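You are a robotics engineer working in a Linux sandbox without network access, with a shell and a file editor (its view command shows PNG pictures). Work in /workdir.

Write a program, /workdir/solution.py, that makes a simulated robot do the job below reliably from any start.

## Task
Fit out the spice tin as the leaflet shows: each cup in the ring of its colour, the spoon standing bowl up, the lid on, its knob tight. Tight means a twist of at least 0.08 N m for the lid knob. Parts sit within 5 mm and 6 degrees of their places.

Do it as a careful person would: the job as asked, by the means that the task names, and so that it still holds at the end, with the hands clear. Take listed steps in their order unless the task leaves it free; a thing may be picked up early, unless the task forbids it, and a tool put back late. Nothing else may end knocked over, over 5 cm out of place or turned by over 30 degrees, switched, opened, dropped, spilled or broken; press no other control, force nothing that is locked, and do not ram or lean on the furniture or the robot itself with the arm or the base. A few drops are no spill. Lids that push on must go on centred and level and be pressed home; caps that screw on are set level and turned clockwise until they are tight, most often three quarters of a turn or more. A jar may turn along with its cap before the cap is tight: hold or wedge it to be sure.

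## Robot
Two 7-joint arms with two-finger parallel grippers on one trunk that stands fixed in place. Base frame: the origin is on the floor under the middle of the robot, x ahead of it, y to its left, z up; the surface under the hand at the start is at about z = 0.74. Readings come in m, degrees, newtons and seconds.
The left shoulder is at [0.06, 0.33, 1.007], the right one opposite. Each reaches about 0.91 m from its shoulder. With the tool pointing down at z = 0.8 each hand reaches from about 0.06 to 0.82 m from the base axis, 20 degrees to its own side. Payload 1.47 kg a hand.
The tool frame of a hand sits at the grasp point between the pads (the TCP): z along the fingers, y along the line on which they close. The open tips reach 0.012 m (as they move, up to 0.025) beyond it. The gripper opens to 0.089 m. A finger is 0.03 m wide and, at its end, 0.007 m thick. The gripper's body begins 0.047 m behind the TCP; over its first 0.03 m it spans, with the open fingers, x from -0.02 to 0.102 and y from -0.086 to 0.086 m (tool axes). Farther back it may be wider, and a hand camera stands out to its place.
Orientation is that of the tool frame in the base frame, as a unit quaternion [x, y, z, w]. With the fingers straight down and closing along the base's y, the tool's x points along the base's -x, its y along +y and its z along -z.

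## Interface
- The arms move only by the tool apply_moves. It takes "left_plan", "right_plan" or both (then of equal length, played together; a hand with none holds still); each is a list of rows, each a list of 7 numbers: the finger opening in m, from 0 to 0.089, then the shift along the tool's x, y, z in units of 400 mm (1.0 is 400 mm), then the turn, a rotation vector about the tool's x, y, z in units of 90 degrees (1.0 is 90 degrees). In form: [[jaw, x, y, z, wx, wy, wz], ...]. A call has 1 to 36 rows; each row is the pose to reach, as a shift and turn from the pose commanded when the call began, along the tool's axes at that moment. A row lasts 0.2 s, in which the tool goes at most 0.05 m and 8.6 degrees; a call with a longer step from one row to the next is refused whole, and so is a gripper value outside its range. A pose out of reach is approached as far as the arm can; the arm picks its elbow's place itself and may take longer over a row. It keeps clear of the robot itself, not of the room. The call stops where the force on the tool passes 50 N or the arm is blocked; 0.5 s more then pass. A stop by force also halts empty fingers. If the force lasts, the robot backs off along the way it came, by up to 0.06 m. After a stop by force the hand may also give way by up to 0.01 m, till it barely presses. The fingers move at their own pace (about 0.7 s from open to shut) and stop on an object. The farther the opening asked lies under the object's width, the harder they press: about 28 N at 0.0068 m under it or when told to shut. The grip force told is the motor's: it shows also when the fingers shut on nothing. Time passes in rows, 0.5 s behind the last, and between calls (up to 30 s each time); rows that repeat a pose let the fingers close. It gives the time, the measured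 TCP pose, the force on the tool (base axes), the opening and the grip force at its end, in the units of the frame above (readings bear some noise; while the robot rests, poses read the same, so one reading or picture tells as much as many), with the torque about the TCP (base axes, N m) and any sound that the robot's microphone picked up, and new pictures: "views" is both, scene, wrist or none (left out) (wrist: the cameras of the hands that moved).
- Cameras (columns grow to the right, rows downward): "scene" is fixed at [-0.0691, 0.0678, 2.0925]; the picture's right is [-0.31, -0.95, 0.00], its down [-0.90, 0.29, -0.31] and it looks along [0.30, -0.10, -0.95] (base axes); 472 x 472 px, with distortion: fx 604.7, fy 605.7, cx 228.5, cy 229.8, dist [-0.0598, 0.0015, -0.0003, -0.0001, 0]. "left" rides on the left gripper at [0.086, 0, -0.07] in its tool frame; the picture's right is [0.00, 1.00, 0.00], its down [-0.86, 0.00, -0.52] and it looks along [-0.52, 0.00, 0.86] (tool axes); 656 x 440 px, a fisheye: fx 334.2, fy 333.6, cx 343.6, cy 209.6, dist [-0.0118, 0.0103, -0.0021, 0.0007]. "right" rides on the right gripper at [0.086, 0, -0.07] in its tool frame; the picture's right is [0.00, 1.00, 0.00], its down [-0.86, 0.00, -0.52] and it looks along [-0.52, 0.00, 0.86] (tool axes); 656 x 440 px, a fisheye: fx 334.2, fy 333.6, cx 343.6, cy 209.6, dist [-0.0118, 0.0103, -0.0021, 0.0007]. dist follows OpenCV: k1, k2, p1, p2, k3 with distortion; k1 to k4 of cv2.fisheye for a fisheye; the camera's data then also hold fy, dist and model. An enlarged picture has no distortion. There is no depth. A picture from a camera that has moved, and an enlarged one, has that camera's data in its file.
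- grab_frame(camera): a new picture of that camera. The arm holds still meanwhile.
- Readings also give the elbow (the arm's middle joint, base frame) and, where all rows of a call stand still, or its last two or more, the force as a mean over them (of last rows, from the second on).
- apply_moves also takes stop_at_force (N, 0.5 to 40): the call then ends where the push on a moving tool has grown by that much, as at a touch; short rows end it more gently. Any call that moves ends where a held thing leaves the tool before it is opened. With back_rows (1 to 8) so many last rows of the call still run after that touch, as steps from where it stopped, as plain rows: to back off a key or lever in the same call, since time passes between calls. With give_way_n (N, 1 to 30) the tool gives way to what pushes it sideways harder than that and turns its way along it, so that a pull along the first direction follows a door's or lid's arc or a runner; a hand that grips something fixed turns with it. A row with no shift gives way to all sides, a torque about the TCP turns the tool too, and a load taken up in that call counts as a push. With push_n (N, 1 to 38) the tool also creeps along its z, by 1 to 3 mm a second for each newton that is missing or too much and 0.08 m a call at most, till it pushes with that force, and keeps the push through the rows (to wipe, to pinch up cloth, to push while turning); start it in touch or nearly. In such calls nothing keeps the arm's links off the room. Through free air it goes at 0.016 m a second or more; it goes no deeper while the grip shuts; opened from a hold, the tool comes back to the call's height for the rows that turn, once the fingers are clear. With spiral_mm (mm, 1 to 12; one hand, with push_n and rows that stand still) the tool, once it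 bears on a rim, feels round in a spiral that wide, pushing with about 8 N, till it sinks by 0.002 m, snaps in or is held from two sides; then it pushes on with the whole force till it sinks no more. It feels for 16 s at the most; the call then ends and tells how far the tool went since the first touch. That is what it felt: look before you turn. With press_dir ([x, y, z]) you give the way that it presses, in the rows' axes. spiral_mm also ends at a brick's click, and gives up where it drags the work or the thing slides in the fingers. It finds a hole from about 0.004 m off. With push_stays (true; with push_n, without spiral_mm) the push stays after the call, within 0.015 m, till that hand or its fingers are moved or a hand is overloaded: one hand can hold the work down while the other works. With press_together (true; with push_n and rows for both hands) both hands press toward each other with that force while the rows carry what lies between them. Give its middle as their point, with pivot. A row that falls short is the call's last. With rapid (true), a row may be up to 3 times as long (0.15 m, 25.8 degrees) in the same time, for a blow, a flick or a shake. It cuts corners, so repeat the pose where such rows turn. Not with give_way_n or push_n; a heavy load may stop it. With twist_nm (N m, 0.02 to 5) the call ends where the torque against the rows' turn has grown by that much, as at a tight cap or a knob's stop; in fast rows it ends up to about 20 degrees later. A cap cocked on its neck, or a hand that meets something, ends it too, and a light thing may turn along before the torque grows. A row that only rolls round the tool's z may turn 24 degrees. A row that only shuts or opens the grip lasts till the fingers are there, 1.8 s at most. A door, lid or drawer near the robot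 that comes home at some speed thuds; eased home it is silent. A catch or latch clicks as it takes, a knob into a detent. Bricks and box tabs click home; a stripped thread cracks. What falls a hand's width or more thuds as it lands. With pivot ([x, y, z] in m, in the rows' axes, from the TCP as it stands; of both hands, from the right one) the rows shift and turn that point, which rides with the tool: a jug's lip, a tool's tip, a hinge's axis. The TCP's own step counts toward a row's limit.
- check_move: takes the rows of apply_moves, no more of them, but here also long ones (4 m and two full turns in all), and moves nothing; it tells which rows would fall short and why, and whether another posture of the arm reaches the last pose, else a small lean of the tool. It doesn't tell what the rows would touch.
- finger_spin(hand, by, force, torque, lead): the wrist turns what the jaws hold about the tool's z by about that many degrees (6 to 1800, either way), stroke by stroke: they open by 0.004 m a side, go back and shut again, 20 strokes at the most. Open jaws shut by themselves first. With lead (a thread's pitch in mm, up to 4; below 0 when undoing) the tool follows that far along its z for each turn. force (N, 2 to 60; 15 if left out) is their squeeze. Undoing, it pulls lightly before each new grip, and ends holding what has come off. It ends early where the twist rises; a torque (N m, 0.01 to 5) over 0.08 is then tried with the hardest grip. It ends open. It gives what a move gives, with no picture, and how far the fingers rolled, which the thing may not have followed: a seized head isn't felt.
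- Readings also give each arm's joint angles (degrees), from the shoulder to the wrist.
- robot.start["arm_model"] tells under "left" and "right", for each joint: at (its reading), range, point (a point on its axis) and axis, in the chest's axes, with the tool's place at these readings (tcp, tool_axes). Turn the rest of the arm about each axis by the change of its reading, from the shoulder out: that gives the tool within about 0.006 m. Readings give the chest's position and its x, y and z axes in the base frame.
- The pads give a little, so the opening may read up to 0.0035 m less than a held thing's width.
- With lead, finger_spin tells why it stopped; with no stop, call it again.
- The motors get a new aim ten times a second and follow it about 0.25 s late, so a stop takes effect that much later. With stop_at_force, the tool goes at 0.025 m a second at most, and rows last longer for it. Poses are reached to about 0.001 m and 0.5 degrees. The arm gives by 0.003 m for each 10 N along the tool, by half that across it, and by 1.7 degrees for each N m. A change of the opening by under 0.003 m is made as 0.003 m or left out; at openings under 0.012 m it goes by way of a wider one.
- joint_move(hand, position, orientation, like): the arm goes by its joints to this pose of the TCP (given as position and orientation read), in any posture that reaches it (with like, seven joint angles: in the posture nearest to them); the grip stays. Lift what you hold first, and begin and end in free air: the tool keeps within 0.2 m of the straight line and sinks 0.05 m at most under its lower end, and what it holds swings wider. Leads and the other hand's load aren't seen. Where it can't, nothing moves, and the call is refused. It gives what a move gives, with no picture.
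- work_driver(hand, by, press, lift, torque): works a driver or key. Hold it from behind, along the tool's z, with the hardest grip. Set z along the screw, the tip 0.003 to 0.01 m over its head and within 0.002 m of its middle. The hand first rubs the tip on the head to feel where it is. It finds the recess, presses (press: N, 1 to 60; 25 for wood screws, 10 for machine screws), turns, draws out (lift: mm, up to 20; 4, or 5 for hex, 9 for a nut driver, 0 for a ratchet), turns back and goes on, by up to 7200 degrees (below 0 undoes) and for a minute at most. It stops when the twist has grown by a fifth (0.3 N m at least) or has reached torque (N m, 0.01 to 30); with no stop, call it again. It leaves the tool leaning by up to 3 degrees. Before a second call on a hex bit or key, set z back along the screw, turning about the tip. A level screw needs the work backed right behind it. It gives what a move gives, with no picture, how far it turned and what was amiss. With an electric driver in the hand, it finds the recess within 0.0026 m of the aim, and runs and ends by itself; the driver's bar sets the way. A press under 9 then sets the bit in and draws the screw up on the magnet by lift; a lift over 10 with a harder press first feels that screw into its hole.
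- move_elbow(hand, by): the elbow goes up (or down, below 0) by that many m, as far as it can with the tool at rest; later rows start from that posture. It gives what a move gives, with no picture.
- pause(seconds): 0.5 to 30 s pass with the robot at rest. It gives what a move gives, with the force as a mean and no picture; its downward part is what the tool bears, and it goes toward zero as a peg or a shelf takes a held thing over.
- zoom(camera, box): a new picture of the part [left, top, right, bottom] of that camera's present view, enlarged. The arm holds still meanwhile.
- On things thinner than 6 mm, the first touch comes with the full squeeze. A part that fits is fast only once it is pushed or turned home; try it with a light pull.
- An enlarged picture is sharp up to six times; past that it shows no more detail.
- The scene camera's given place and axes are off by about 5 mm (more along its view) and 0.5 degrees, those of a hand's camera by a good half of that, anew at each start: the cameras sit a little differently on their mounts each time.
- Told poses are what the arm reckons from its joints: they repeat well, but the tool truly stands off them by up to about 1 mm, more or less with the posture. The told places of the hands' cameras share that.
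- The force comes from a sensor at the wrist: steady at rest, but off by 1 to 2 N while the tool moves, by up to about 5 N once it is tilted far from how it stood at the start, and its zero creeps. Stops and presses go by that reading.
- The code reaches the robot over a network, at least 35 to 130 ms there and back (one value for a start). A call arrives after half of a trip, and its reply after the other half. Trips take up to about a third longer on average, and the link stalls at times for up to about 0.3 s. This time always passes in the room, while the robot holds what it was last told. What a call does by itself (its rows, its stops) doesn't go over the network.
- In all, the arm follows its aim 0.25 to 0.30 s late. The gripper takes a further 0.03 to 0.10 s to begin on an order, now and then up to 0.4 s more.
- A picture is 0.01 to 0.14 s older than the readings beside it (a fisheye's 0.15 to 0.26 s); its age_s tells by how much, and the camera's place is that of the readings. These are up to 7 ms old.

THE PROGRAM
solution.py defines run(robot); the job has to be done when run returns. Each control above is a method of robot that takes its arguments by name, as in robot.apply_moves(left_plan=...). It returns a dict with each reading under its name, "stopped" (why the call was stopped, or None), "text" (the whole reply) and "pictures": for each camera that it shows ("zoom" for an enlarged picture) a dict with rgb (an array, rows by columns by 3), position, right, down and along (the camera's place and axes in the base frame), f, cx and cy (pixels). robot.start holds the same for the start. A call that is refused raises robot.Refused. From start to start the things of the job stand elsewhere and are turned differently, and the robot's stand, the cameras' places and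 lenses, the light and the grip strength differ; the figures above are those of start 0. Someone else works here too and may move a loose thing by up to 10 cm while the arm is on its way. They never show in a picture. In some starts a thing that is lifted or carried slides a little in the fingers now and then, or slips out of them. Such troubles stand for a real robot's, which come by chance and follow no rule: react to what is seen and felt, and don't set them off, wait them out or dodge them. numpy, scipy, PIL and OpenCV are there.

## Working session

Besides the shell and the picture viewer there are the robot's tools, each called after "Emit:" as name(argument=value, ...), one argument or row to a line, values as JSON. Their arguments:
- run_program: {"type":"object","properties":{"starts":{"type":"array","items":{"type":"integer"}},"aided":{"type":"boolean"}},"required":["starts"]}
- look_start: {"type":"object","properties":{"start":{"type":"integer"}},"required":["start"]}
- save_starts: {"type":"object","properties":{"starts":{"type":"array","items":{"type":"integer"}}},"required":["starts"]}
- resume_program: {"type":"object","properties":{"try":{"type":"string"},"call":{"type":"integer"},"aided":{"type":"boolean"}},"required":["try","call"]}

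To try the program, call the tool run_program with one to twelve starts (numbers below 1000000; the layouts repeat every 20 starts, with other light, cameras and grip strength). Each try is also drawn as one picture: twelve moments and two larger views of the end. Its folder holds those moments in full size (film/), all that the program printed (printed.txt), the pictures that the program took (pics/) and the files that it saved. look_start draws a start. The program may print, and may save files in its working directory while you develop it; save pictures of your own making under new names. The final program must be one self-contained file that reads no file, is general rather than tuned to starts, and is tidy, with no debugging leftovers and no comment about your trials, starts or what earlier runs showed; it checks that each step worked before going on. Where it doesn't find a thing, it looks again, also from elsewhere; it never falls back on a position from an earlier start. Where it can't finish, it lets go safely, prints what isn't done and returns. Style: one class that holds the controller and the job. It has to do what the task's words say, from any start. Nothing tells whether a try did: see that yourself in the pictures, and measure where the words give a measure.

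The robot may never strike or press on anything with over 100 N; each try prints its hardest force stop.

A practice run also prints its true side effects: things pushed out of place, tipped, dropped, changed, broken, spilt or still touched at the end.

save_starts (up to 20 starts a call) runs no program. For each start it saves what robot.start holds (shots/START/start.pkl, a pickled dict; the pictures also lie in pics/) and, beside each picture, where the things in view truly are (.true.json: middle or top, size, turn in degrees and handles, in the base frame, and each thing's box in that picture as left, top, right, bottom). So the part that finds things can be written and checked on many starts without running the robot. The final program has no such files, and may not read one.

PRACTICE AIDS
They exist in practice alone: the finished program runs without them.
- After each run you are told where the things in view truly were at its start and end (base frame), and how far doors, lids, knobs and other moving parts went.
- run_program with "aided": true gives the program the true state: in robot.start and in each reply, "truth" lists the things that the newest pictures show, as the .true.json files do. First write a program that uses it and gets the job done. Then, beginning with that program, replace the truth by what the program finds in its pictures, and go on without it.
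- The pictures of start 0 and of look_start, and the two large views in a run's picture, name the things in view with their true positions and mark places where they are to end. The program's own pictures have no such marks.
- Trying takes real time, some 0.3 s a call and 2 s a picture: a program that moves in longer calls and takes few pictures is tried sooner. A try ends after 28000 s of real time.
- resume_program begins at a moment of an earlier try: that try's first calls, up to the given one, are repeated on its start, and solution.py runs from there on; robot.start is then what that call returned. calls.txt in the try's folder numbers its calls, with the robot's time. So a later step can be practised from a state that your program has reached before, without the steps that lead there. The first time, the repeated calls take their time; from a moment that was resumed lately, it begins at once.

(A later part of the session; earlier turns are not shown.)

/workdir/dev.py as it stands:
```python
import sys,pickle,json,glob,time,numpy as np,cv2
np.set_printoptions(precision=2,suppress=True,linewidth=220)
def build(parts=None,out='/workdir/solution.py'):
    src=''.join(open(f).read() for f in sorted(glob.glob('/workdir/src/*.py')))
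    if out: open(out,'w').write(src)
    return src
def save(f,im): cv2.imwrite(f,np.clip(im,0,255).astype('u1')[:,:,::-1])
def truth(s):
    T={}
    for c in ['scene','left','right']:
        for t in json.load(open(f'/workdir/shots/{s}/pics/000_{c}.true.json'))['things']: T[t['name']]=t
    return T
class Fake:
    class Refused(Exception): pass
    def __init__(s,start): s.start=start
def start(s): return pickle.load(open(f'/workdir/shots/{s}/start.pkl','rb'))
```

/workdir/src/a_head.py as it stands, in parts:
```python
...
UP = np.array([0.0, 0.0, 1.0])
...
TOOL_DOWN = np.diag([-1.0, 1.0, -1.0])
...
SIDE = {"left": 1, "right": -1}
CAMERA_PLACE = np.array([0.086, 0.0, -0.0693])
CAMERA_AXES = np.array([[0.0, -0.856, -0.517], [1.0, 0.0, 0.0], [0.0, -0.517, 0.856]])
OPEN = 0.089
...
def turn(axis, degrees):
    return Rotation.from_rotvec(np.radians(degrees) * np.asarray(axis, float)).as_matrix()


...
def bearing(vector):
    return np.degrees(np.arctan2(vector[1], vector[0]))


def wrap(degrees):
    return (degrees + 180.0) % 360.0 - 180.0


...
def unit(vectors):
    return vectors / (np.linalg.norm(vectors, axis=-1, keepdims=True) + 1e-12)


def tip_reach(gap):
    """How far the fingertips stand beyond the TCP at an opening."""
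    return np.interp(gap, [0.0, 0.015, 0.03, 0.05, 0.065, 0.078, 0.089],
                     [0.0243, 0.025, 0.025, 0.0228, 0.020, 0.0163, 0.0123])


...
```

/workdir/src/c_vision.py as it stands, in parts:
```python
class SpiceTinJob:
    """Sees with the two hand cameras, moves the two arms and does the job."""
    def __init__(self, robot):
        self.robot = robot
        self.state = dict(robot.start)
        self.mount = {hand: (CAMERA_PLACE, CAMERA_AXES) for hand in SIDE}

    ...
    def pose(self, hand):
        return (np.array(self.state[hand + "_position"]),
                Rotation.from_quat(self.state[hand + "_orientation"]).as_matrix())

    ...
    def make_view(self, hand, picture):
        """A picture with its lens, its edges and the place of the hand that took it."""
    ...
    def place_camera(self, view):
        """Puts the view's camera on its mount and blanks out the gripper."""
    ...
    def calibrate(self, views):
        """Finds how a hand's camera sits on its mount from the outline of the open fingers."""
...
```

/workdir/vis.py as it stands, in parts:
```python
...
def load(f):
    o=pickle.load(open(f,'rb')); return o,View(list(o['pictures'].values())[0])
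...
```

View /workdir/pics/m.png

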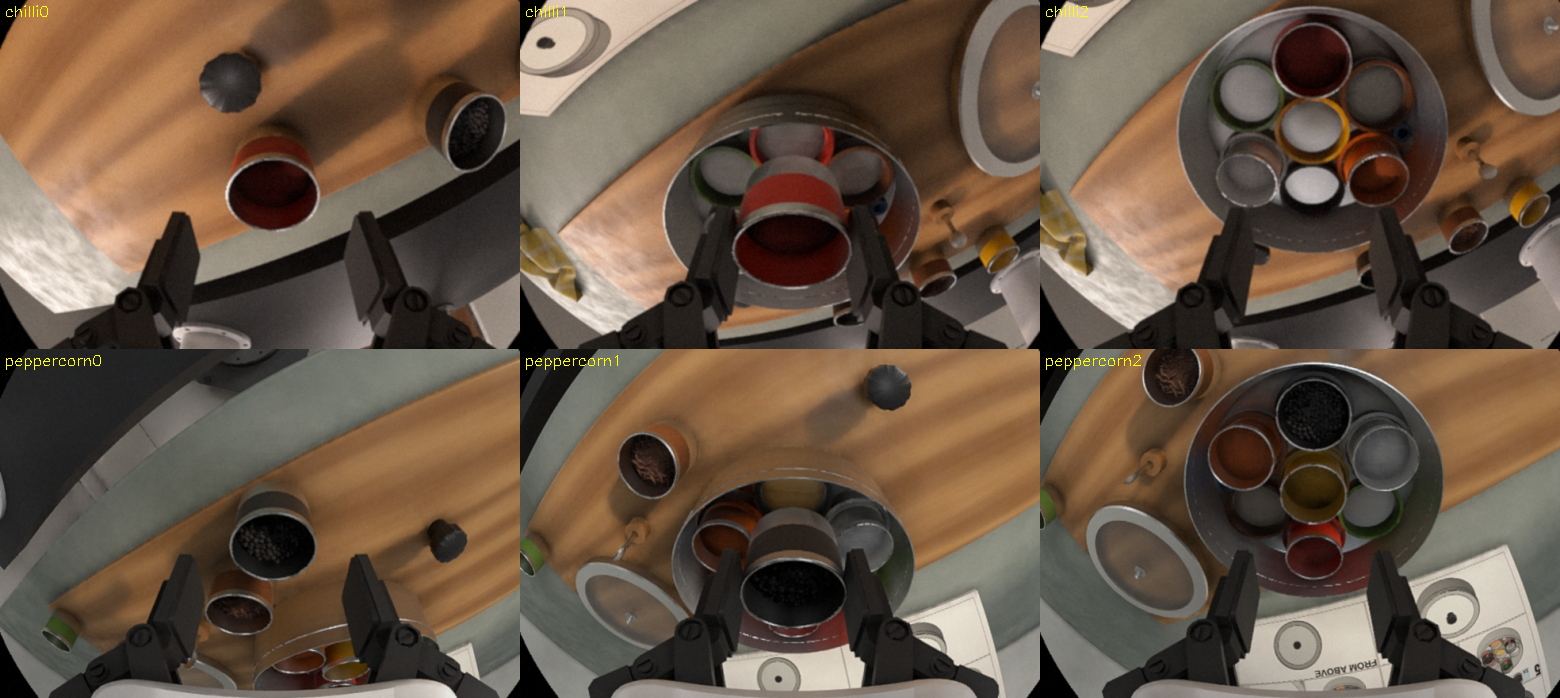

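```bash
cd /workdir && df -h . | tail -1 && free -g | head -2 && python3 - <<'E'
from dev import *
s=start(0)
for h in ('left','right'):
    m=s['arm_model'][h]
    print(h, m if not isinstance(m,dict) else {k:v for k,v in m.items()})
print(s.keys())
for i in range(20):
    s=start(i); print(i,s['left_position'],s['left_orientation'],s['left_joint angles'][6],s['right_position'],s['right_orientation'],s['right_joint angles'][6],s['left_finger_gap'])
E
sed -n 1,12p runs/010_start0/calls.txt | cut -c1-200; sed -n '/^def run/,$p' runs/012_start0/solution.py;  sed -n '/^def run/,$p' runs/011_start0/solution.py
```

```text
/dev/vda        252G  1.8G   80G   3% /
               total        used        free      shared  buff/cache   available
Mem:               3           0           3           0           0           3
left {'at': [81.88, -41.81, -47.52, 125.62, -29.59, 86.03, -135.02], 'range': [[-175.0, 175.0], [-116.0, 118.0], [-175.0, 175.0], [-3.0, 181.0], [-175.0, 175.0], [-95.0, 178.0], [-175.0, 175.0]], 'point': [[0.06, 0.33, 0.0], [0.06, 0.33, 0.0], [0.0324, 0.5234, 0.2184], [0.0745, 0.5027, 0.242], [0.3466, 0.2851, 0.286], [0.3466, 0.2851, 0.286], [0.4005, 0.2314, 0.1891]], 'axis': [[0.0, 0.0, -1.0], [0.99, 0.1413, 0.0], [0.0942, -0.66, -0.7454], [0.5909, 0.6396, -0.4916], [-0.7061, 0.7048, 0.0681], [0.7065, 0.7077, 0.0012], [-0.0016, -0.0001, 1.0]], 'slides': [False, False, False, False, False, False, False], 'tcp': [0.4007, 0.2314, 0.0393], 'tool_axes': [[-1.0, -0.0005, -0.0016], [-0.0005, 1.0, 0.0001], [0.0016, 0.0001, -1.0]]}
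right {'at': [43.61, -13.29, -4.94, 113.9, -1.15, 79.27, -140.94], 'range': [[-175.0, 175.0], [-116.0, 118.0], [-175.0, 175.0], [-3.0, 181.0], [-175.0, 175.0], [-95.0, 178.0], [-175.0, 175.0]], 'point': [[0.06, -0.33, 0.0], [0.06, -0.33, 0.0], [0.0112, -0.3765, 0.2851], [0.0512, -0.3446, 0.2972], [0.3248, -0.1249, 0.31], [0.3248, -0.1249, 0.31], [0.384, -0.077, 0.2131]], 'axis': [[0.0, 0.0, 1.0], [-0.6898, 0.724, 0.0], [-0.1665, -0.1586, 0.9732], [-0.6265, 0.7791, 0.0198], [0.7636, 0.6187, -0.1848], [-0.6296, 0.777, 0.0], [0.0011, 0.0009, -1.0]], 'slides': [False, False, False, False, False, False, False], 'tcp': [0.3841, -0.0768, 0.0633], 'tool_axes': [[-1.0, 0.0007, -0.0011], [0.0007, 1.0, 0.0009], [0.0011, 0.0009, -1.0]]}
dict_keys(['stopped', 'text', 'clock', 'left_position', 'left_orientation', 'left_ft_force', 'left_moment', 'left_finger_gap', 'left_gripper_force', 'left_joint angles', 'left_elbow', 'right_position', 'right_orientation', 'right_ft_force', 'right_moment', 'right_finger_gap', 'right_gripper_force', 'right_joint angles', 'right_elbow', 'chest position', 'chest axes', 'pictures', 'arm_model'])
0 [0.4007, 0.2315, 1.0462] [0.0, 1.0, 0.0, 0.001] -135.0 [0.384, -0.0769, 1.0702] [0.0, 1.0, 0.001, 0.001] -140.9 0.0888
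1 [0.4485, 0.1124, 1.0325] [-0.001, 1.0, -0.001, -0.001] -150.0 [0.4249, -0.1837, 1.0342] [0.0, 1.0, 0.0, 0.0] -146.1 0.0889
2 [0.3782, 0.1022, 1.0661] [-0.002, 1.0, 0.0, 0.001] -140.5 [0.505, -0.3346, 1.0465] [-0.001, 1.0, -0.001, 0.0] -153.8 0.0888
3 [0.4018, 0.2296, 1.0699] [-0.001, 1.0, 0.0, 0.0] -157.0 [0.3635, -0.1457, 1.1058] [0.0, 1.0, 0.0, 0.0] -140.3 0.089
4 [0.4729, 0.4636, 1.0414] [-0.001, 1.0, 0.0, 0.0] 145.5 [0.4542, -0.089, 1.0056] [0.0, 1.0, 0.0, 0.0] -148.7 0.0887
5 [0.4268, 0.1786, 1.0078] [-0.001, 1.0, -0.001, 0.0] -143.4 [0.4909, -0.244, 0.999] [0.001, 1.0, 0.0, 0.0] -144.3 0.0887
6 [0.4522, 0.4541, 1.0143] [0.0, 1.0, 0.0, 0.0] 154.2 [0.463, -0.0092, 1.085] [0.0, 1.0, 0.0, 0.0] -140.2 0.0887
7 [0.3694, 0.1303, 1.0936] [0.0, 1.0, 0.0, 0.0] -138.7 [0.413, -0.2087, 1.0394] [0.0, 1.0, 0.0, 0.001] -138.1 0.0888
8 [0.3958, 0.31, 1.0438] [-0.001, 1.0, -0.001, 0.0] -139.2 [0.4916, -0.1041, 1.0093] [-0.001, 1.0, 0.0, 0.0] -152.1 0.0888
9 [0.4311, 0.2926, 1.044] [0.0, 1.0, 0.0, 0.0] -150.9 [0.385, -0.07, 1.0651] [0.0, 1.0, 0.0, 0.0] -141.1 0.0889
10 [0.3566, 0.1626, 1.0891] [0.0, 1.0, 0.0, 0.002] -141.9 [0.428, -0.1769, 1.0329] [0.0, 1.0, 0.0, 0.001] -139.7 0.0888
11 [0.4, 0.2326, 1.102] [0.0, 1.0, 0.0, 0.001] -135.3 [0.4479, -0.1153, 1.0068] [0.0, 1.0, 0.0, 0.0] -150.4 0.0887
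12 [0.4609, 0.4014, 1.0123] [-0.001, 1.0, 0.0, 0.0] 167.4 [0.3899, -0.0339, 1.0543] [-0.001, 1.0, 0.0, 0.0] -138.6 0.0888
13 [0.3832, 0.3719, 1.0903] [0.0, 1.0, 0.0, 0.001] 147.0 [0.4613, -0.03, 1.0196] [0.0, 1.0, 0.0, 0.0] -141.9 0.0888
14 [0.3806, 0.3133, 1.0806] [-0.001, 1.0, 0.0, 0.0] -137.7 [0.5418, -0.0674, 1.0368] [0.0, 1.0, 0.0, 0.0] -145.1 0.0888
15 [0.4685, 0.2571, 1.0233] [-0.001, 1.0, 0.0, 0.001] -145.8 [0.4269, -0.1769, 1.0346] [-0.002, 1.0, 0.001, -0.001] -139.8 0.0888
16 [0.3597, 0.2906, 1.091] [0.0, 1.0, -0.001, 0.0] -153.7 [0.4628, 0.0059, 1.0414] [-0.001, 1.0, 0.0, 0.0] -138.9 0.0889
17 [0.4042, 0.2257, 1.0602] [-0.001, 1.0, 0.0, 0.0] -156.6 [0.4345, -0.1601, 1.0611] [-0.001, 1.0, 0.0, 0.001] -139.7 0.0889
18 [0.4342, 0.1605, 1.0492] [0.0, 1.0, -0.001, 0.001] -152.7 [0.4393, -0.1454, 1.0064] [-0.001, 1.0, -0.001, 0.0] -141.7 0.0887
19 [0.3525, 0.1703, 1.0958] [0.0, 1.0, 0.001, -0.001] -136.7 [0.4185, -0.1968, 1.0654] [0.0, 1.0, 0.0, 0.0] -132.5 0.0887
1 2.6 s apply_moves
2 5.0 s apply_moves
3 6.2 s apply_moves
4 8.0 s apply_moves
5 10.1 s apply_moves
6 11.3 s apply_moves
7 11.3 s grab_frame
8 13.5 s apply_moves
9 14.5 s apply_moves
10 14.5 s grab_frame
11 19.1 s apply_moves
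12 21.6 s apply_moves
def run(robot):
    b=B(robot); h='left'
    robot.start['pictures']={}
    def roll(a,n,jaw,hold=0,**kw):
        rows=[[jaw,0,0,0,0,0,a*k/n/90] for k in range(1,n+1)]
        b.last=robot.apply_moves(**{h+'_plan':rows+[rows[-1]]*hold},**kw); return b.last
    def yaw(): 
        x=b.R(h)[:,0]; return np.degrees(np.arctan2(-x[1],-x[0]))
    def tr():
        T={t['name']:t for t in robot.grab_frame(camera='scene')['truth']}
        return [(T[n]['centre'],T[n]['yaw']) for n in('lid knob','spice tin lid')]
    def say(tag):
        o=b.last; print(tag,f'{yaw():.0f}',o[h+'_position'][2],o[h+'_ft_force'],o[h+'_moment'][2],(o['stopped'] or '')[:30],[l for l in o['text'].split('\n') if 'sound' in l or 'hear' in l],tr())
    P=np.array([0.4565,-0.061,0.858])
    b.go(h,P,Y(165),jaw=0.045); b.go(h,P,Y(240))
    for k in range(12):
        roll(0,3,0.02); roll(0,3,0.02,push_n=10)
        o=roll(180,18,0.02,push_n=10,twist_nm=0.06); say('turn')
        if o['stopped']: break
        roll(0,2,0.045); P[2]-=0.0005; b.go(h,P,Y(150),hold=0); b.go(h,P,Y(240))
    roll(0,3,0.02,push_n=14); say('push')
    for k in range(12):
        o=roll(3,2,0.02,hold=2,push_n=14); say('fine')
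def run(robot):
    b=B(robot); h='left'
    robot.start['pictures']={}
    def roll(a,n,jaw,hold=0,**kw):
        rows=[[jaw,0,0,0,0,0,a*k/n/90] for k in range(1,n+1)]
        b.last=robot.apply_moves(**{h+'_plan':rows+[rows[-1]]*hold},**kw); return b.last
    def yaw(): 
        x=b.R(h)[:,0]; return np.degrees(np.arctan2(-x[1],-x[0]))
    roll(-150,8,0.045)
    for k in range(12):
        roll(0,3,0.02); roll(0,3,0.02,push_n=10); b.say(h,f'push {yaw():.0f}')
        o=roll(150,15,0.02,push_n=10,twist_nm=0.06); b.say(h,f'turn {yaw():.0f}'); b.truth('knob','tin lid')
        if o['stopped']: break
        roll(0,2,0.045); roll(-150,8,0.045)
    for k in range(14):
        o=roll(3,2,0.02,hold=2); b.say(h,f'fine {yaw():.0f}')
        if k%4==3: b.truth('knob','tin lid')
```

```bash
cd /workdir && cat > src/e_motion.py <<'E'

    # ------------------------------------------------------------------ motion

    def call(self, control, **arguments):
        reply = getattr(self.robot, control)(**arguments)
        self.state.update(reply)
        return reply

    def picture(self, hand):
        return self.make_view(hand, self.robot.grab_frame(camera=hand)["pictures"][hand])

    @staticmethod
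    def easy_yaw(hand, position):
        """The yaw at which the wrist stands in the middle of its range."""
        return bearing(position - SHOULDER * [1, SIDE[hand], 1]) + 180.0 * SIDE[hand]

    def path(self, hand, position, rotation, step):
        """Poses on the straight way to a goal, the wrist turning the way that its range allows."""
        here, now = self.pose(hand)
        (yaw0, lean0), (yaw1, lean1) = yaw_and_lean(now), yaw_and_lean(rotation)
        near0 = self.easy_yaw(hand, here) + SIDE[hand] * self.state[hand + "_joint angles"][6]
        near1 = self.easy_yaw(hand, position)
        yaw0, yaw1 = near0 + wrap(yaw0 - near0), near1 + wrap(yaw1 - near1)
        if abs(wrap(yaw1 - yaw0)) < 15:
            yaw1 = yaw0 + wrap(yaw1 - yaw0)
        angle = abs(yaw1 - yaw0) + np.degrees(np.linalg.norm(lean1 - lean0))
        count = int(np.ceil(max(np.linalg.norm(position - here) / step, angle / 8.0, 1)))
        strides = [0.25, 0.5, 0.75] + [1.0] * (count - 3) + [0.75, 0.5, 0.25] if step > 0.02 and count > 2 else [1.0] * count
        return [(here + t * (position - here), tool_pose(yaw0 + t * (yaw1 - yaw0), lean0 + t * (lean1 - lean0)))
                for t in np.cumsum(strides) / sum(strides)]

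    def rows(self, hand, poses):
        here, now = self.pose(hand)
        return [[self.jaw[hand], *((position - here) @ now / 0.4).tolist(),
                 *(Rotation.from_matrix(now.T @ rotation).as_rotvec(degrees=True) / 90).tolist()]
                for position, rotation in poses]

    def go(self, hand, position, rotation=None, jaw=None, step=0.045, rest=1, **options):
        """Moves straight to a pose; False if the move was stopped on the way."""
        position = np.array(position, float)
        rotation = self.pose(hand)[1] if rotation is None else rotation
        if jaw is not None:
            self.jaw[hand] = float(min(jaw, OPEN))
        poses = self.path(hand, position, rotation, step)
        while poses:
            count = 20 if len(poses) > 22 else len(poses)
            part, poses = poses[:count], poses[count:]
            rows = self.rows(hand, part + [part[-1]] * (0 if poses else rest))
            if self.call("apply_moves", **{hand + "_plan": rows}, **options)["stopped"]:
                return False
            if poses:
                poses = self.path(hand, position, rotation, step)
        return True
E
cat >> src/a_head.py <<'E'
E
python3 - <<'E'
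import re
s=open('/workdir/src/a_head.py').read()
s=s.replace('''CAMERA_PLACE =''','''SHOULDER = np.array([0.06, 0.33, 1.007])
CAMERA_PLACE =''',1)
s=s.replace('''def tip_reach(gap):''','''def lean_of(axis):
    """The shortest turn from upright to an axis, as a rotation vector."""
    return unit(np.cross(UP, axis)) * np.arccos(np.clip(axis[2], -1, 1))


def tool_pose(yaw, lean=(0.0, 0.0, 0.0)):
    return Rotation.from_rotvec(lean).as_matrix() @ turn(UP, yaw) @ TOOL_DOWN


def yaw_and_lean(rotation):
    lean = lean_of(-rotation[:, 2])
    return bearing(Rotation.from_rotvec(-lean).apply(rotation[:, 1])) - 90.0, lean


def tip_reach(gap):''',1)
open('/workdir/src/a_head.py','w').write(s)
s=open('/workdir/src/c_vision.py').read()
s=s.replace('''        self.mount = {hand''','''        self.jaw = {hand: OPEN for hand in SIDE}
        self.mount = {hand''',1)
open('/workdir/src/c_vision.py','w').write(s)
E
cat > logger.py <<'E'


class _Log:
    def __init__(s, robot):
        import pickle
        s._r = robot; s.start = robot.start; s.Refused = robot.Refused; s._f = open('log.pkl', 'wb'); s._n = 0
        s._put('start', {}, robot.start)
    def _put(s, name, kw, o):
        import pickle
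        if isinstance(o, dict) and o.get('pictures'):
            o = dict(o); o['pictures'] = {k: dict(p, rgb=cv2.imencode('.png', p['rgb'])[1]) for k, p in o['pictures'].items()}
        pickle.dump((name, kw, o), s._f); s._f.flush()
    def __getattr__(s, name):
        def f(**kw):
            try: o = getattr(s._r, name)(**kw)
            except s.Refused as e:
                s._put(name, kw, 'REFUSED ' + str(e)); raise
            s._put(name, kw, o); s._n += 1
            return o
        return f
E
cat >> dev.py <<'E'

def load_log(folder):
    out=[]
    with open(folder+'/log.pkl','rb') as f:
        while True:
            try: n,k,o=pickle.load(f)
            except EOFError: break
            if isinstance(o,dict) and o.get('pictures'):
                for p in o['pictures'].values(): p['rgb']=cv2.imdecode(p['rgb'],1)
            out.append((n,k,o))
    return out
E
python3 - <<'E'
import sys; sys.path.insert(0,'/workdir')
from dev import *
src=build(out=None)+open('/workdir/logger.py').read()+'''
def run(robot):
    j=SpiceTinJob(_Log(robot))
    def to(h,p,yaw):
        ok=j.go(h,p,tool_pose(yaw*SIDE[h]),rest=2); e=np.linalg.norm(j.pose(h)[0]-p)
        if not ok or e>0.002: print(h,p,ok,e,j.state['stopped'],j.state[h+'_joint angles'])
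    for h in SIDE:
        p=j.pose(h)[0]; j.go(h,[p[0]-0.03,p[1],max(p[2],1.05)])
    to('right',[0.30,-0.5,1.04],90)
    for h in SIDE:
        for x,y in((0.46,0.27),(0.46,0.02),(0.33,-0.06),(0.33,0.14),(0.33,0.34)):
            to(h,np.array([x,y*SIDE[h],1.04]),90); j.robot.grab_frame(camera=h)
        to(h,[0.30,0.5*SIDE[h],1.04],90)
'''
open('/workdir/solution.py','w').write(src)
E
```

```text
(no output)
```

Emit:
run_program(
  starts=[100,101,102,103,104,105,106,107,109,112,115,116],
  aided=true,
)

```text
start 100: the program ran to its end; ended at 39 s after 25 calls; force stops 0; side effects: none; picture: runs/013_start100/film.png
truly, at the start (base frame, m): cup frame middle [0.456, 0.18, 0.757], turned -90.0 degrees; turmeric cup middle [0.253, -0.25, 0.771], turned 149.0 degrees; chilli cup middle [0.301, 0.078, 0.771], turned -93.0 degrees; cardamom cup middle [0.285, -0.39, 0.771], turned 126.0 degrees; salt cup middle [0.261, 0.246, 0.771], turned 64.0 degrees; peppercorn cup middle [0.277, -0.045, 0.771], turned -178.0 degrees; masala cup middle [0.282, 0.16, 0.771], turned 97.0 degrees; clove cup middle [0.276, -0.154, 0.771], turned 74.0 degrees; spice spoon middle [0.361, -0.185, 0.777], turned -90.0 degrees; spice tin lid middle [0.449, -0.317, 0.763], turned -176.0 degrees; lid knob middle [0.361, 0.068, 0.763], turned -90.0 degrees; spice tin middle [0.456, -0.06, 0.78], turned -90.0 degrees; spice board middle [0.406, -0.06, 0.751], turned -90.0 degrees; spice tin leaflet middle [0.73, -0.104, 0.873], turned -99.0 degrees; yellow napkin middle [0.576, 0.465, 0.756], its own corners [[0.617, 0.5, 0.741], [0.66, 0.397, 0.75], [0.583, 0.336, 0.741], [0.444, 0.572, 0.741]], 34% lying open
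truly, at the end (base frame, m): cup frame middle [0.456, 0.18, 0.757], turned -90.0 degrees; turmeric cup middle [0.253, -0.25, 0.771], turned 149.0 degrees; chilli cup middle [0.301, 0.078, 0.771], turned -93.0 degrees; cardamom cup middle [0.285, -0.39, 0.771], turned 126.0 degrees; salt cup middle [0.261, 0.246, 0.771], turned 64.0 degrees; masala cup middle [0.282, 0.16, 0.771], turned 97.0 degrees; spice spoon middle [0.361, -0.185, 0.777], turned -90.0 degrees; spice tin lid middle [0.449, -0.317, 0.763], turned -176.0 degrees; lid knob middle [0.361, 0.068, 0.763], turned -90.0 degrees; yellow napkin middle [0.576, 0.465, 0.756], its own corners [[0.617, 0.5, 0.741], [0.66, 0.397, 0.75], [0.583, 0.336, 0.741], [0.444, 0.572, 0.741]], 34% lying open

start 101: the program ran to its end; ended at 39 s after 25 calls; force stops 0; side effects: none; picture: runs/013_start101/film.png
truly, at the start (base frame, m): cup frame middle [0.556, 0.08, 0.757], turned -90.0 degrees; turmeric cup middle [0.341, -0.323, 0.769], turned 20.0 degrees; chilli cup middle [0.357, -0.069, 0.771], turned -161.0 degrees; cardamom cup middle [0.364, -0.414, 0.771], turned -7.0 degrees; salt cup middle [0.357, 0.168, 0.771], turned -87.0 degrees; peppercorn cup middle [0.394, -0.16, 0.771], turned -90.0 degrees; masala cup middle [0.387, 0.01, 0.771], turned -166.0 degrees; clove cup middle [0.394, -0.248, 0.771], turned -90.0 degrees; spice spoon middle [0.461, -0.285, 0.777], turned -90.0 degrees; spice tin lid middle [0.556, -0.405, 0.763], turned -90.0 degrees; lid knob middle [0.461, -0.032, 0.763], turned -90.0 degrees; spice tin middle [0.556, -0.16, 0.78], turned -90.0 degrees; spice board middle [0.506, -0.16, 0.751], turned -90.0 degrees; yellow napkin middle [0.676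, 0.365, 0.756], its own corners [[0.716, 0.4, 0.741], [0.76, 0.297, 0.75], [0.682, 0.236, 0.741], [0.543, 0.473, 0.741]], 34% lying open; spice tin leaflet middle [0.846, -0.088, 0.873], turned -84.0 degrees
truly, at the end (base frame, m): cup frame middle [0.556, 0.08, 0.757], turned -90.0 degrees; turmeric cup middle [0.341, -0.323, 0.769], turned 20.0 degrees; chilli cup middle [0.357, -0.069, 0.771], turned -161.0 degrees; cardamom cup middle [0.364, -0.414, 0.771], turned -7.0 degrees; salt cup middle [0.357, 0.168, 0.771], turned -87.0 degrees; peppercorn cup middle [0.394, -0.16, 0.771], turned -90.0 degrees; masala cup middle [0.387, 0.01, 0.771], turned -166.0 degrees; clove cup middle [0.394, -0.248, 0.771], turned -90.0 degrees; spice spoon middle [0.461, -0.285, 0.777], turned -90.0 degrees; spice tin lid middle [0.556, -0.405, 0.763], turned -90.0 degrees; lid knob middle [0.461, -0.032, 0.763], turned -90.0 degrees

start 102: the program ran to its end; ended at 41 s after 25 calls; force stops 0; side effects: none; picture: runs/013_start102/film.png
truly, at the start (base frame, m): cup frame middle [0.556, 0.08, 0.757], turned -90.0 degrees; turmeric cup middle [0.377, -0.354, 0.771], turned -4.0 degrees; chilli cup middle [0.394, -0.072, 0.771], turned -90.0 degrees; cardamom cup middle [0.36, -0.471, 0.771], turned 165.0 degrees; salt cup middle [0.424, 0.057, 0.771], turned 48.0 degrees; peppercorn cup middle [0.37, -0.162, 0.771], turned -113.0 degrees; masala cup middle [0.34, 0.014, 0.768], turned -89.0 degrees; clove cup middle [0.394, -0.248, 0.771], turned -90.0 degrees; spice spoon middle [0.461, -0.285, 0.777], turned -90.0 degrees; spice tin lid middle [0.556, -0.405, 0.763], turned -90.0 degrees; lid knob middle [0.461, -0.032, 0.763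], turned -90.0 degrees; spice tin middle [0.556, -0.16, 0.78], turned -90.0 degrees; spice board middle [0.506, -0.16, 0.751], turned -90.0 degrees
truly, at the end (base frame, m): cup frame middle [0.556, 0.08, 0.757], turned -90.0 degrees; turmeric cup middle [0.377, -0.354, 0.771], turned -4.0 degrees; chilli cup middle [0.394, -0.072, 0.771], turned -90.0 degrees; cardamom cup middle [0.36, -0.471, 0.771], turned 165.0 degrees; salt cup middle [0.424, 0.057, 0.771], turned 48.0 degrees; peppercorn cup middle [0.37, -0.162, 0.771], turned -113.0 degrees; masala cup middle [0.34, 0.014, 0.768], turned -89.0 degrees; clove cup middle [0.394, -0.248, 0.771], turned -90.0 degrees; spice spoon middle [0.461, -0.285, 0.777], turned -90.0 degrees; spice tin lid middle [0.556, -0.405, 0.763], turned -90.0 degrees; lid knob middle [0.461, -0.032, 0.763], turned -90.0 degrees

start 103: the program ran to its end; ended at 42 s after 25 calls; force stops 0; side effects: none; picture: runs/013_start103/film.png
truly, at the start (base frame, m): cup frame middle [0.465, 0.164, 0.757], turned -112.0 degrees; turmeric cup middle [0.276, -0.286, 0.771], turned 1.0 degrees; chilli cup middle [0.259, -0.02, 0.771], turned 36.0 degrees; cardamom cup middle [0.294, -0.374, 0.771], turned -90.0 degrees; salt cup middle [0.253, 0.176, 0.771], turned -59.0 degrees; peppercorn cup middle [0.253, -0.108, 0.771], turned 89.0 degrees; masala cup middle [0.242, 0.084, 0.769], turned 73.0 degrees; clove cup middle [0.294, -0.198, 0.771], turned -90.0 degrees; spice spoon middle [0.361, -0.235, 0.777], turned -90.0 degrees; spice tin lid middle [0.456, -0.355, 0.763], turned -90.0 degrees; lid knob middle [0.361, 0.018, 0.763], turned -90.0 degrees; spice tin middle [0.456, -0.11, 0.78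], turned -90.0 degrees; spice board middle [0.406, -0.11, 0.751], turned -90.0 degrees; spice tin leaflet middle [0.754, -0.146, 0.873], turned -70.0 degrees; yellow napkin middle [0.576, 0.415, 0.756], its own corners [[0.616, 0.45, 0.741], [0.66, 0.347, 0.75], [0.582, 0.286, 0.741], [0.443, 0.523, 0.741]], 34% lying open
truly, at the end (base frame, m): cup frame middle [0.465, 0.164, 0.757], turned -112.0 degrees; turmeric cup middle [0.276, -0.286, 0.771], turned 1.0 degrees; chilli cup middle [0.259, -0.02, 0.771], turned 36.0 degrees; cardamom cup middle [0.294, -0.374, 0.771], turned -90.0 degrees; salt cup middle [0.253, 0.176, 0.771], turned -59.0 degrees; peppercorn cup middle [0.253, -0.108, 0.771], turned 89.0 degrees; masala cup middle [0.242, 0.084, 0.769], turned 73.0 degrees; clove cup middle [0.294, -0.198, 0.771], turned -90.0 degrees; spice spoon middle [0.361, -0.235, 0.777], turned -90.0 degrees; spice tin lid middle [0.456, -0.355, 0.763], turned -90.0 degrees; lid knob middle [0.361, 0.018, 0.763], turned -90.0 degrees; yellow napkin middle [0.576, 0.415, 0.756], its own corners [[0.616, 0.45, 0.741], [0.66, 0.347, 0.75], [0.582, 0.286, 0.741], [0.443, 0.523, 0.741]], 34% lying open

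start 104: the program ran to its end; ended at 45 s after 26 calls; force stops 0; side effects: none; picture: runs/013_start104/film.png
truly, at the start (base frame, m): cup frame middle [0.456, 0.23, 0.757], turned -90.0 degrees; turmeric cup middle [0.257, -0.191, 0.771], turned -124.0 degrees; chilli cup middle [0.294, 0.078, 0.771], turned -90.0 degrees; cardamom cup middle [0.256, -0.293, 0.771], turned -146.0 degrees; salt cup middle [0.242, 0.327, 0.769], turned -56.0 degrees; peppercorn cup middle [0.294, -0.01, 0.771], turned -90.0 degrees; masala cup middle [0.273, 0.163, 0.771], turned 57.0 degrees; clove cup middle [0.294, -0.098, 0.771], turned -90.0 degrees; spice spoon middle [0.361, -0.135, 0.777], turned -90.0 degrees; spice tin lid middle [0.456, -0.255, 0.763], turned -90.0 degrees; lid knob middle [0.361, 0.118, 0.763], turned -90.0 degrees; spice tin middle [0.456, -0.01, 0.78], turned -90.0 degrees; spice board middle [0.406, -0.01, 0.751], turned -90.0 degrees; yellow napkin middle [0.576, 0.515, 0.756], its own corners [[0.616, 0.55, 0.741], [0.66, 0.447, 0.75], [0.582, 0.386, 0.741], [0.443, 0.623, 0.741]], 34% lying open; spice tin leaflet middle [0.755, -0.029, 0.873], turned -87.0 degrees
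truly, at the end (base frame, m): cup frame middle [0.456, 0.23, 0.757], turned -90.0 degrees; turmeric cup middle [0.257, -0.191, 0.771], turned -124.0 degrees; chilli cup middle [0.294, 0.078, 0.771], turned -90.0 degrees; cardamom cup middle [0.256, -0.293, 0.771], turned -146.0 degrees; salt cup middle [0.242, 0.327, 0.769], turned -56.0 degrees; peppercorn cup middle [0.294, -0.01, 0.771], turned -90.0 degrees; masala cup middle [0.273, 0.163, 0.771], turned 57.0 degrees; spice tin lid middle [0.456, -0.255, 0.763], turned -90.0 degrees; lid knob middle [0.361, 0.118, 0.763], turned -90.0 degrees; yellow napkin middle [0.576, 0.515, 0.756], its own corners [[0.616, 0.55, 0.741], [0.66, 0.447, 0.75], [0.582, 0.386, 0.741], [0.443, 0.623, 0.741]], 34% lying open

start 105: the program ran to its end; ended at 41 s after 25 calls; force stops 0; side effects: none; picture: runs/013_start105/film.png
truly, at the start (base frame, m): cup frame middle [0.456, 0.08, 0.757], turned -90.0 degrees; turmeric cup middle [0.277, -0.41, 0.771], turned 151.0 degrees; chilli cup middle [0.241, -0.042, 0.769], turned 22.0 degrees; cardamom cup middle [0.313, -0.508, 0.771], turned -103.0 degrees; salt cup middle [0.303, 0.189, 0.771], turned -28.0 degrees; peppercorn cup middle [0.294, -0.16, 0.771], turned -90.0 degrees; masala cup middle [0.292, 0.072, 0.771], turned 71.0 degrees; clove cup middle [0.272, -0.321, 0.771], turned -63.0 degrees; spice spoon middle [0.361, -0.285, 0.777], turned -90.0 degrees; spice tin lid middle [0.456, -0.405, 0.763], turned -90.0 degrees; lid knob middle [0.317, -0.021, 0.763], turned 0.0 degrees; spice tin middle [0.456, -0.16, 0.78], turned -90.0 degrees; spice board middle [0.406, -0.16, 0.751], turned -90.0 degrees; spice tin leaflet middle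 [0.693, -0.181, 0.873], turned -85.0 degrees
truly, at the end (base frame, m): cup frame middle [0.456, 0.08, 0.757], turned -90.0 degrees; turmeric cup middle [0.277, -0.41, 0.771], turned 151.0 degrees; chilli cup middle [0.241, -0.042, 0.769], turned 22.0 degrees; cardamom cup middle [0.313, -0.508, 0.771], turned -103.0 degrees; salt cup middle [0.303, 0.189, 0.771], turned -28.0 degrees; peppercorn cup middle [0.294, -0.16, 0.771], turned -90.0 degrees; masala cup middle [0.292, 0.072, 0.771], turned 71.0 degrees; clove cup middle [0.272, -0.321, 0.771], turned -63.0 degrees; spice spoon middle [0.361, -0.285, 0.777], turned -90.0 degrees; spice tin lid middle [0.456, -0.405, 0.763], turned -90.0 degrees; lid knob middle [0.317, -0.021, 0.763], turned 0.0 degrees; yellow napkin middle [0.576, 0.365, 0.756], its own corners [[0.616, 0.4, 0.741], [0.66, 0.297, 0.75], [0.582, 0.236, 0.741], [0.443, 0.473, 0.741]], 34% lying open

start 106: the program ran to its end; ended at 45 s after 26 calls; force stops 0; side effects: none; picture: runs/013_start106/film.png
truly, at the start (base frame, m): cup frame middle [0.456, 0.23, 0.757], turned -90.0 degrees; turmeric cup middle [0.294, -0.186, 0.771], turned -90.0 degrees; chilli cup middle [0.294, 0.078, 0.771], turned -90.0 degrees; cardamom cup middle [0.314, -0.298, 0.771], turned 88.0 degrees; salt cup middle [0.306, 0.241, 0.771], turned 77.0 degrees; peppercorn cup middle [0.282, -0.019, 0.771], turned -123.0 degrees; masala cup middle [0.294, 0.166, 0.771], turned -90.0 degrees; clove cup middle [0.294, -0.098, 0.771], turned -90.0 degrees; spice spoon middle [0.361, -0.135, 0.777], turned -90.0 degrees; spice tin lid middle [0.456, -0.255, 0.763], turned -90.0 degrees; lid knob middle [0.286, 0.311, 0.763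], turned -18.0 degrees; spice tin middle [0.456, -0.01, 0.78], turned -90.0 degrees; spice board middle [0.406, -0.01, 0.751], turned -90.0 degrees; yellow napkin middle [0.576, 0.515, 0.756], its own corners [[0.616, 0.55, 0.741], [0.66, 0.447, 0.75], [0.582, 0.386, 0.741], [0.443, 0.623, 0.741]], 34% lying open; spice tin leaflet middle [0.719, -0.056, 0.873], turned -89.0 degrees
truly, at the end (base frame, m): cup frame middle [0.456, 0.23, 0.757], turned -90.0 degrees; turmeric cup middle [0.294, -0.186, 0.771], turned -90.0 degrees; chilli cup middle [0.294, 0.078, 0.771], turned -90.0 degrees; cardamom cup middle [0.314, -0.298, 0.771], turned 88.0 degrees; salt cup middle [0.306, 0.241, 0.771], turned 77.0 degrees; peppercorn cup middle [0.282, -0.019, 0.771], turned -123.0 degrees; masala cup middle [0.294, 0.166, 0.771], turned -90.0 degrees; clove cup middle [0.294, -0.098, 0.771], turned -90.0 degrees; spice spoon middle [0.361, -0.135, 0.777], turned -90.0 degrees; spice tin lid middle [0.456, -0.255, 0.763], turned -90.0 degrees; lid knob middle [0.286, 0.311, 0.763], turned -18.0 degrees; yellow napkin middle [0.576, 0.515, 0.756], its own corners [[0.616, 0.55, 0.741], [0.66, 0.447, 0.75], [0.582, 0.386, 0.741], [0.443, 0.623, 0.741]], 34% lying open

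start 107: the program ran to its end; ended at 40 s after 25 calls; force stops 0; side effects: none; picture: runs/013_start107/film.png
truly, at the start (base frame, m): cup frame middle [0.578, 0.157, 0.757], turned 87.0 degrees; turmeric cup middle [0.414, -0.329, 0.771], turned 122.0 degrees; chilli cup middle [0.444, -0.022, 0.771], turned -90.0 degrees; cardamom cup middle [0.439, -0.443, 0.771], turned 105.0 degrees; salt cup middle [0.417, 0.191, 0.771], turned 140.0 degrees; peppercorn cup middle [0.409, -0.112, 0.771], turned 162.0 degrees; masala cup middle [0.425, 0.071, 0.771], turned -11.0 degrees; clove cup middle [0.406, -0.208, 0.771], turned -149.0 degrees; spice spoon middle [0.511, -0.235, 0.777], turned -90.0 degrees; spice tin lid middle [0.606, -0.355, 0.763], turned -90.0 degrees; lid knob middle [0.511, 0.018, 0.763], turned -90.0 degrees; spice board middle [0.556, -0.11, 0.751], turned -90.0 degrees; spice tin middle [0.606, -0.11, 0.78], turned -90.0 degrees
truly, at the end (base frame, m): cup frame middle [0.578, 0.157, 0.757], turned 87.0 degrees; turmeric cup middle [0.414, -0.329, 0.771], turned 122.0 degrees; cardamom cup middle [0.439, -0.443, 0.771], turned 105.0 degrees; salt cup middle [0.417, 0.191, 0.771], turned 140.0 degrees; masala cup middle [0.425, 0.071, 0.771], turned -11.0 degrees; clove cup middle [0.406, -0.208, 0.771], turned -149.0 degrees; spice spoon middle [0.511, -0.235, 0.777], turned -90.0 degrees; spice tin lid middle [0.606, -0.355, 0.763], turned -90.0 degrees; lid knob middle [0.511, 0.018, 0.763], turned -90.0 degrees

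start 109: the program ran to its end; ended at 42 s after 25 calls; force stops 0; side effects: none; picture: runs/013_start109/film.png
truly, at the start (base frame, m): cup frame middle [0.506, 0.23, 0.757], turned -90.0 degrees; turmeric cup middle [0.344, -0.186, 0.771], turned -90.0 degrees; chilli cup middle [0.338, 0.063, 0.771], turned 93.0 degrees; cardamom cup middle [0.329, -0.309, 0.771], turned -180.0 degrees; salt cup middle [0.374, 0.264, 0.771], turned 73.0 degrees; peppercorn cup middle [0.347, -0.024, 0.771], turned -102.0 degrees; masala cup middle [0.291, 0.231, 0.769], turned 7.0 degrees; clove cup middle [0.344, -0.098, 0.771], turned -90.0 degrees; spice spoon middle [0.411, -0.135, 0.777], turned -90.0 degrees; spice tin lid middle [0.506, -0.255, 0.763], turned -90.0 degrees; lid knob middle [0.411, 0.118, 0.763], turned -90.0 degrees; spice tin middle [0.506, -0.01, 0.78], turned -90.0 degrees; spice board middle [0.456, -0.01, 0.751], turned -90.0 degrees; spice tin leaflet middle [0.758, 0.036, 0.873], turned -99.0 degrees
truly, at the end (base frame, m): cup frame middle [0.506, 0.23, 0.757], turned -90.0 degrees; turmeric cup middle [0.344, -0.186, 0.771], turned -90.0 degrees; chilli cup middle [0.338, 0.063, 0.771], turned 93.0 degrees; cardamom cup middle [0.329, -0.309, 0.771], turned -180.0 degrees; salt cup middle [0.374, 0.264, 0.771], turned 73.0 degrees; masala cup middle [0.291, 0.231, 0.769], turned 7.0 degrees; spice spoon middle [0.411, -0.135, 0.777], turned -90.0 degrees; spice tin lid middle [0.506, -0.255, 0.763], turned -90.0 degrees; lid knob middle [0.411, 0.118, 0.763], turned -90.0 degrees; yellow napkin middle [0.626, 0.515, 0.756], its own corners [[0.667, 0.55, 0.741], [0.71, 0.447, 0.75], [0.633, 0.386, 0.741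], [0.494, 0.622, 0.741]], 34% lying open

start 112: the program ran to its end; ended at 45 s after 26 calls; force stops 0; side effects: none; picture: runs/013_start112/film.png
truly, at the start (base frame, m): cup frame middle [0.606, 0.23, 0.757], turned -90.0 degrees; turmeric cup middle [0.391, -0.213, 0.769], turned -68.0 degrees; chilli cup middle [0.428, 0.101, 0.771], turned -6.0 degrees; cardamom cup middle [0.42, -0.322, 0.771], turned -38.0 degrees; salt cup middle [0.43, 0.331, 0.771], turned 162.0 degrees; peppercorn cup middle [0.452, 0.018, 0.771], turned 27.0 degrees; masala cup middle [0.444, 0.166, 0.771], turned -90.0 degrees; clove cup middle [0.444, -0.098, 0.771], turned -90.0 degrees; spice spoon middle [0.511, -0.135, 0.777], turned -90.0 degrees; spice tin lid middle [0.606, -0.255, 0.763], turned -90.0 degrees; lid knob middle [0.511, 0.118, 0.763], turned -90.0 degrees; spice board middle [0.556, -0.01, 0.751], turned -90.0 degrees; spice tin middle [0.606, -0.01, 0.78], turned -90.0 degrees
truly, at the end (base frame, m): cup frame middle [0.606, 0.23, 0.757], turned -90.0 degrees; turmeric cup middle [0.391, -0.213, 0.769], turned -68.0 degrees; chilli cup middle [0.428, 0.101, 0.771], turned -6.0 degrees; cardamom cup middle [0.42, -0.322, 0.771], turned -38.0 degrees; salt cup middle [0.43, 0.331, 0.771], turned 162.0 degrees; peppercorn cup middle [0.452, 0.018, 0.771], turned 27.0 degrees; masala cup middle [0.444, 0.166, 0.771], turned -90.0 degrees; spice tin lid middle [0.606, -0.255, 0.763], turned -90.0 degrees; lid knob middle [0.511, 0.118, 0.763], turned -90.0 degrees

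start 115: the program ran to its end; ended at 41 s after 25 calls; force stops 0; side effects: none; picture: runs/013_start115/film.png
truly, at the start (base frame, m): cup frame middle [0.506, 0.13, 0.757], turned -90.0 degrees; turmeric cup middle [0.344, -0.286, 0.771], turned -90.0 degrees; chilli cup middle [0.327, -0.033, 0.771], turned 52.0 degrees; cardamom cup middle [0.29, -0.379, 0.768], turned 25.0 degrees; salt cup middle [0.306, 0.208, 0.771], turned 171.0 degrees; peppercorn cup middle [0.344, -0.11, 0.771], turned -90.0 degrees; masala cup middle [0.292, 0.068, 0.769], turned 102.0 degrees; clove cup middle [0.326, -0.192, 0.771], turned 42.0 degrees; spice spoon middle [0.411, -0.235, 0.777], turned -90.0 degrees; spice tin lid middle [0.506, -0.355, 0.763], turned -90.0 degrees; lid knob middle [0.375, 0.08, 0.763], turned 110.0 degrees; spice tin middle [0.506, -0.11, 0.78], turned -90.0 degrees; spice board middle [0.456, -0.11, 0.751], turned -90.0 degrees; yellow napkin middle [0.626, 0.415, 0.756], its own corners [[0.666, 0.45, 0.741], [0.71, 0.347, 0.75], [0.632, 0.286, 0.741], [0.493, 0.523, 0.741]], 34% lying open; spice tin leaflet middle [0.817, -0.191, 0.873], turned -103.0 degrees
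truly, at the end (base frame, m): cup frame middle [0.506, 0.13, 0.757], turned -90.0 degrees; turmeric cup middle [0.344, -0.286, 0.771], turned -90.0 degrees; chilli cup middle [0.327, -0.033, 0.771], turned 52.0 degrees; cardamom cup middle [0.29, -0.379, 0.768], turned 25.0 degrees; salt cup middle [0.306, 0.208, 0.771], turned 171.0 degrees; peppercorn cup middle [0.344, -0.11, 0.771], turned -90.0 degrees; masala cup middle [0.292, 0.068, 0.769], turned 102.0 degrees; clove cup middle [0.326, -0.192, 0.771], turned 42.0 degrees; spice spoon middle [0.411, -0.235, 0.777], turned -90.0 degrees; spice tin lid middle [0.506, -0.355, 0.763], turned -90.0 degrees; lid knob middle [0.375, 0.08, 0.763], turned 110.0 degrees; yellow napkin middle [0.626, 0.415, 0.756], its own corners [[0.666, 0.45, 0.741], [0.71, 0.347, 0.75], [0.632, 0.286, 0.741], [0.493, 0.523, 0.741]], 34% lying open

start 116: the program ran to its end; ended at 46 s after 26 calls; force stops 0; side effects: none; picture: runs/013_start116/film.png
truly, at the start (base frame, m): cup frame middle [0.444, 0.197, 0.757], turned 6.0 degrees; turmeric cup middle [0.294, -0.338, 0.771], turned -4.0 degrees; chilli cup middle [0.294, 0.078, 0.771], turned -90.0 degrees; cardamom cup middle [0.317, -0.224, 0.771], turned 178.0 degrees; salt cup middle [0.239, 0.241, 0.768], turned -127.0 degrees; peppercorn cup middle [0.261, -0.021, 0.771], turned -123.0 degrees; masala cup middle [0.294, 0.166, 0.771], turned -90.0 degrees; clove cup middle [0.253, -0.115, 0.771], turned 117.0 degrees; spice spoon middle [0.361, -0.135, 0.777], turned -90.0 degrees; spice tin lid middle [0.456, -0.255, 0.763], turned -90.0 degrees; lid knob middle [0.26, 0.339, 0.763], turned 153.0 degrees; spice tin middle [0.456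, -0.01, 0.78], turned -90.0 degrees; yellow napkin middle [0.576, 0.515, 0.756], its own corners [[0.617, 0.55, 0.741], [0.66, 0.447, 0.75], [0.583, 0.386, 0.741], [0.444, 0.622, 0.741]], 34% lying open; spice board middle [0.406, -0.01, 0.751], turned -90.0 degrees; spice tin leaflet middle [0.714, -0.12, 0.873], turned -99.0 degrees
truly, at the end (base frame, m): cup frame middle [0.444, 0.197, 0.757], turned 6.0 degrees; turmeric cup middle [0.294, -0.338, 0.771], turned -4.0 degrees; chilli cup middle [0.294, 0.078, 0.771], turned -90.0 degrees; cardamom cup middle [0.317, -0.224, 0.771], turned 178.0 degrees; salt cup middle [0.239, 0.241, 0.768], turned -127.0 degrees; peppercorn cup middle [0.261, -0.021, 0.771], turned -123.0 degrees; masala cup middle [0.294, 0.166, 0.771], turned -90.0 degrees; clove cup middle [0.253, -0.115, 0.771], turned 117.0 degrees; spice spoon middle [0.361, -0.135, 0.777], turned -90.0 degrees; spice tin lid middle [0.456, -0.255, 0.763], turned -90.0 degrees; lid knob middle [0.26, 0.339, 0.763], turned 153.0 degrees; yellow napkin middle [0.576, 0.515, 0.756], its own corners [[0.617, 0.55, 0.741], [0.66, 0.447, 0.75], [0.583, 0.386, 0.741], [0.444, 0.622, 0.741]], 34% lying open
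```

```bash
ls /workdir/runs
```

```text
002_start1
003_start0
004_start0
005_start7
006_start25
006_start45
006_start5
007_start0
008_start0
009_start0
010_start0
011_start0
012_start0
013_start100
013_start101
013_start102
013_start103
013_start104
013_start105
013_start106
013_start107
013_start109
013_start112
013_start115
013_start116
```

```bash
cd /workdir && cat >> dev.py <<'E'

def views_of(folder,Job,calibrate=True,which=None):
    """job with calibrated mounts, and all views of a log (with .truth, .index)"""
    log=load_log(folder); j=Job(Fake(log[0][2])); views=[]
    for i,(n,k,o) in enumerate(log):
        if not isinstance(o,dict): continue
        if n!='check_move': j.state.update(o)
        for c,p in (o.get('pictures') or {}).items():
            h=k.get('camera',c)
            if h=='scene' or (which and not which(i)): continue
            v=j.make_view(h,p); v.truth={t['name']:t for t in o.get('truth',[])}; v.index=i; views.append(v)
    if calibrate:
        for h in('left','right'):
            vs=[v for v in views if v.hand==h and v.gap>0.088 and v.fisheye][:6]
            if vs: j.calibrate(vs)
        for v in views: j.place_camera(v)
    return j,views
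def sheet(ims,cols,f,scale=1.0):
    ims=[cv2.resize(np.clip(i,0,255).astype('u1'),None,fx=scale,fy=scale,interpolation=cv2.INTER_AREA if scale<1 else cv2.INTER_CUBIC) for i in ims]
    H=max(i.shape[0] for i in ims); W=max(i.shape[1] for i in ims); rows=-(-len(ims)//cols)
    out=np.zeros((rows*H,cols*W,3),'u1')
    for k,i in enumerate(ims):
        if i.ndim==2: i=np.dstack([i]*3)
        out[k//cols*H:k//cols*H+i.shape[0],k%cols*W:k%cols*W+i.shape[1]]=i
    save(f,out)
E
python3 - <<'E'
from dev import *
exec(build(out=None))
j,vs=views_of('runs/013_start115',SpiceTinJob)
sheet([v.rgb for v in vs],3,'pics/m.png',0.75)
print(j.mount)
E
```

```text
{'left': (array([ 0.08, -0.  , -0.07]), array([[ 0.  , -0.85, -0.52],
       [ 1.  , -0.  ,  0.01],
       [-0.01, -0.52,  0.85]])), 'right': (array([ 0.09,  0.  , -0.07]), array([[ 0.  , -0.86, -0.52],
       [ 1.  ,  0.  ,  0.  ],
       [-0.  , -0.52,  0.86]]))}
```

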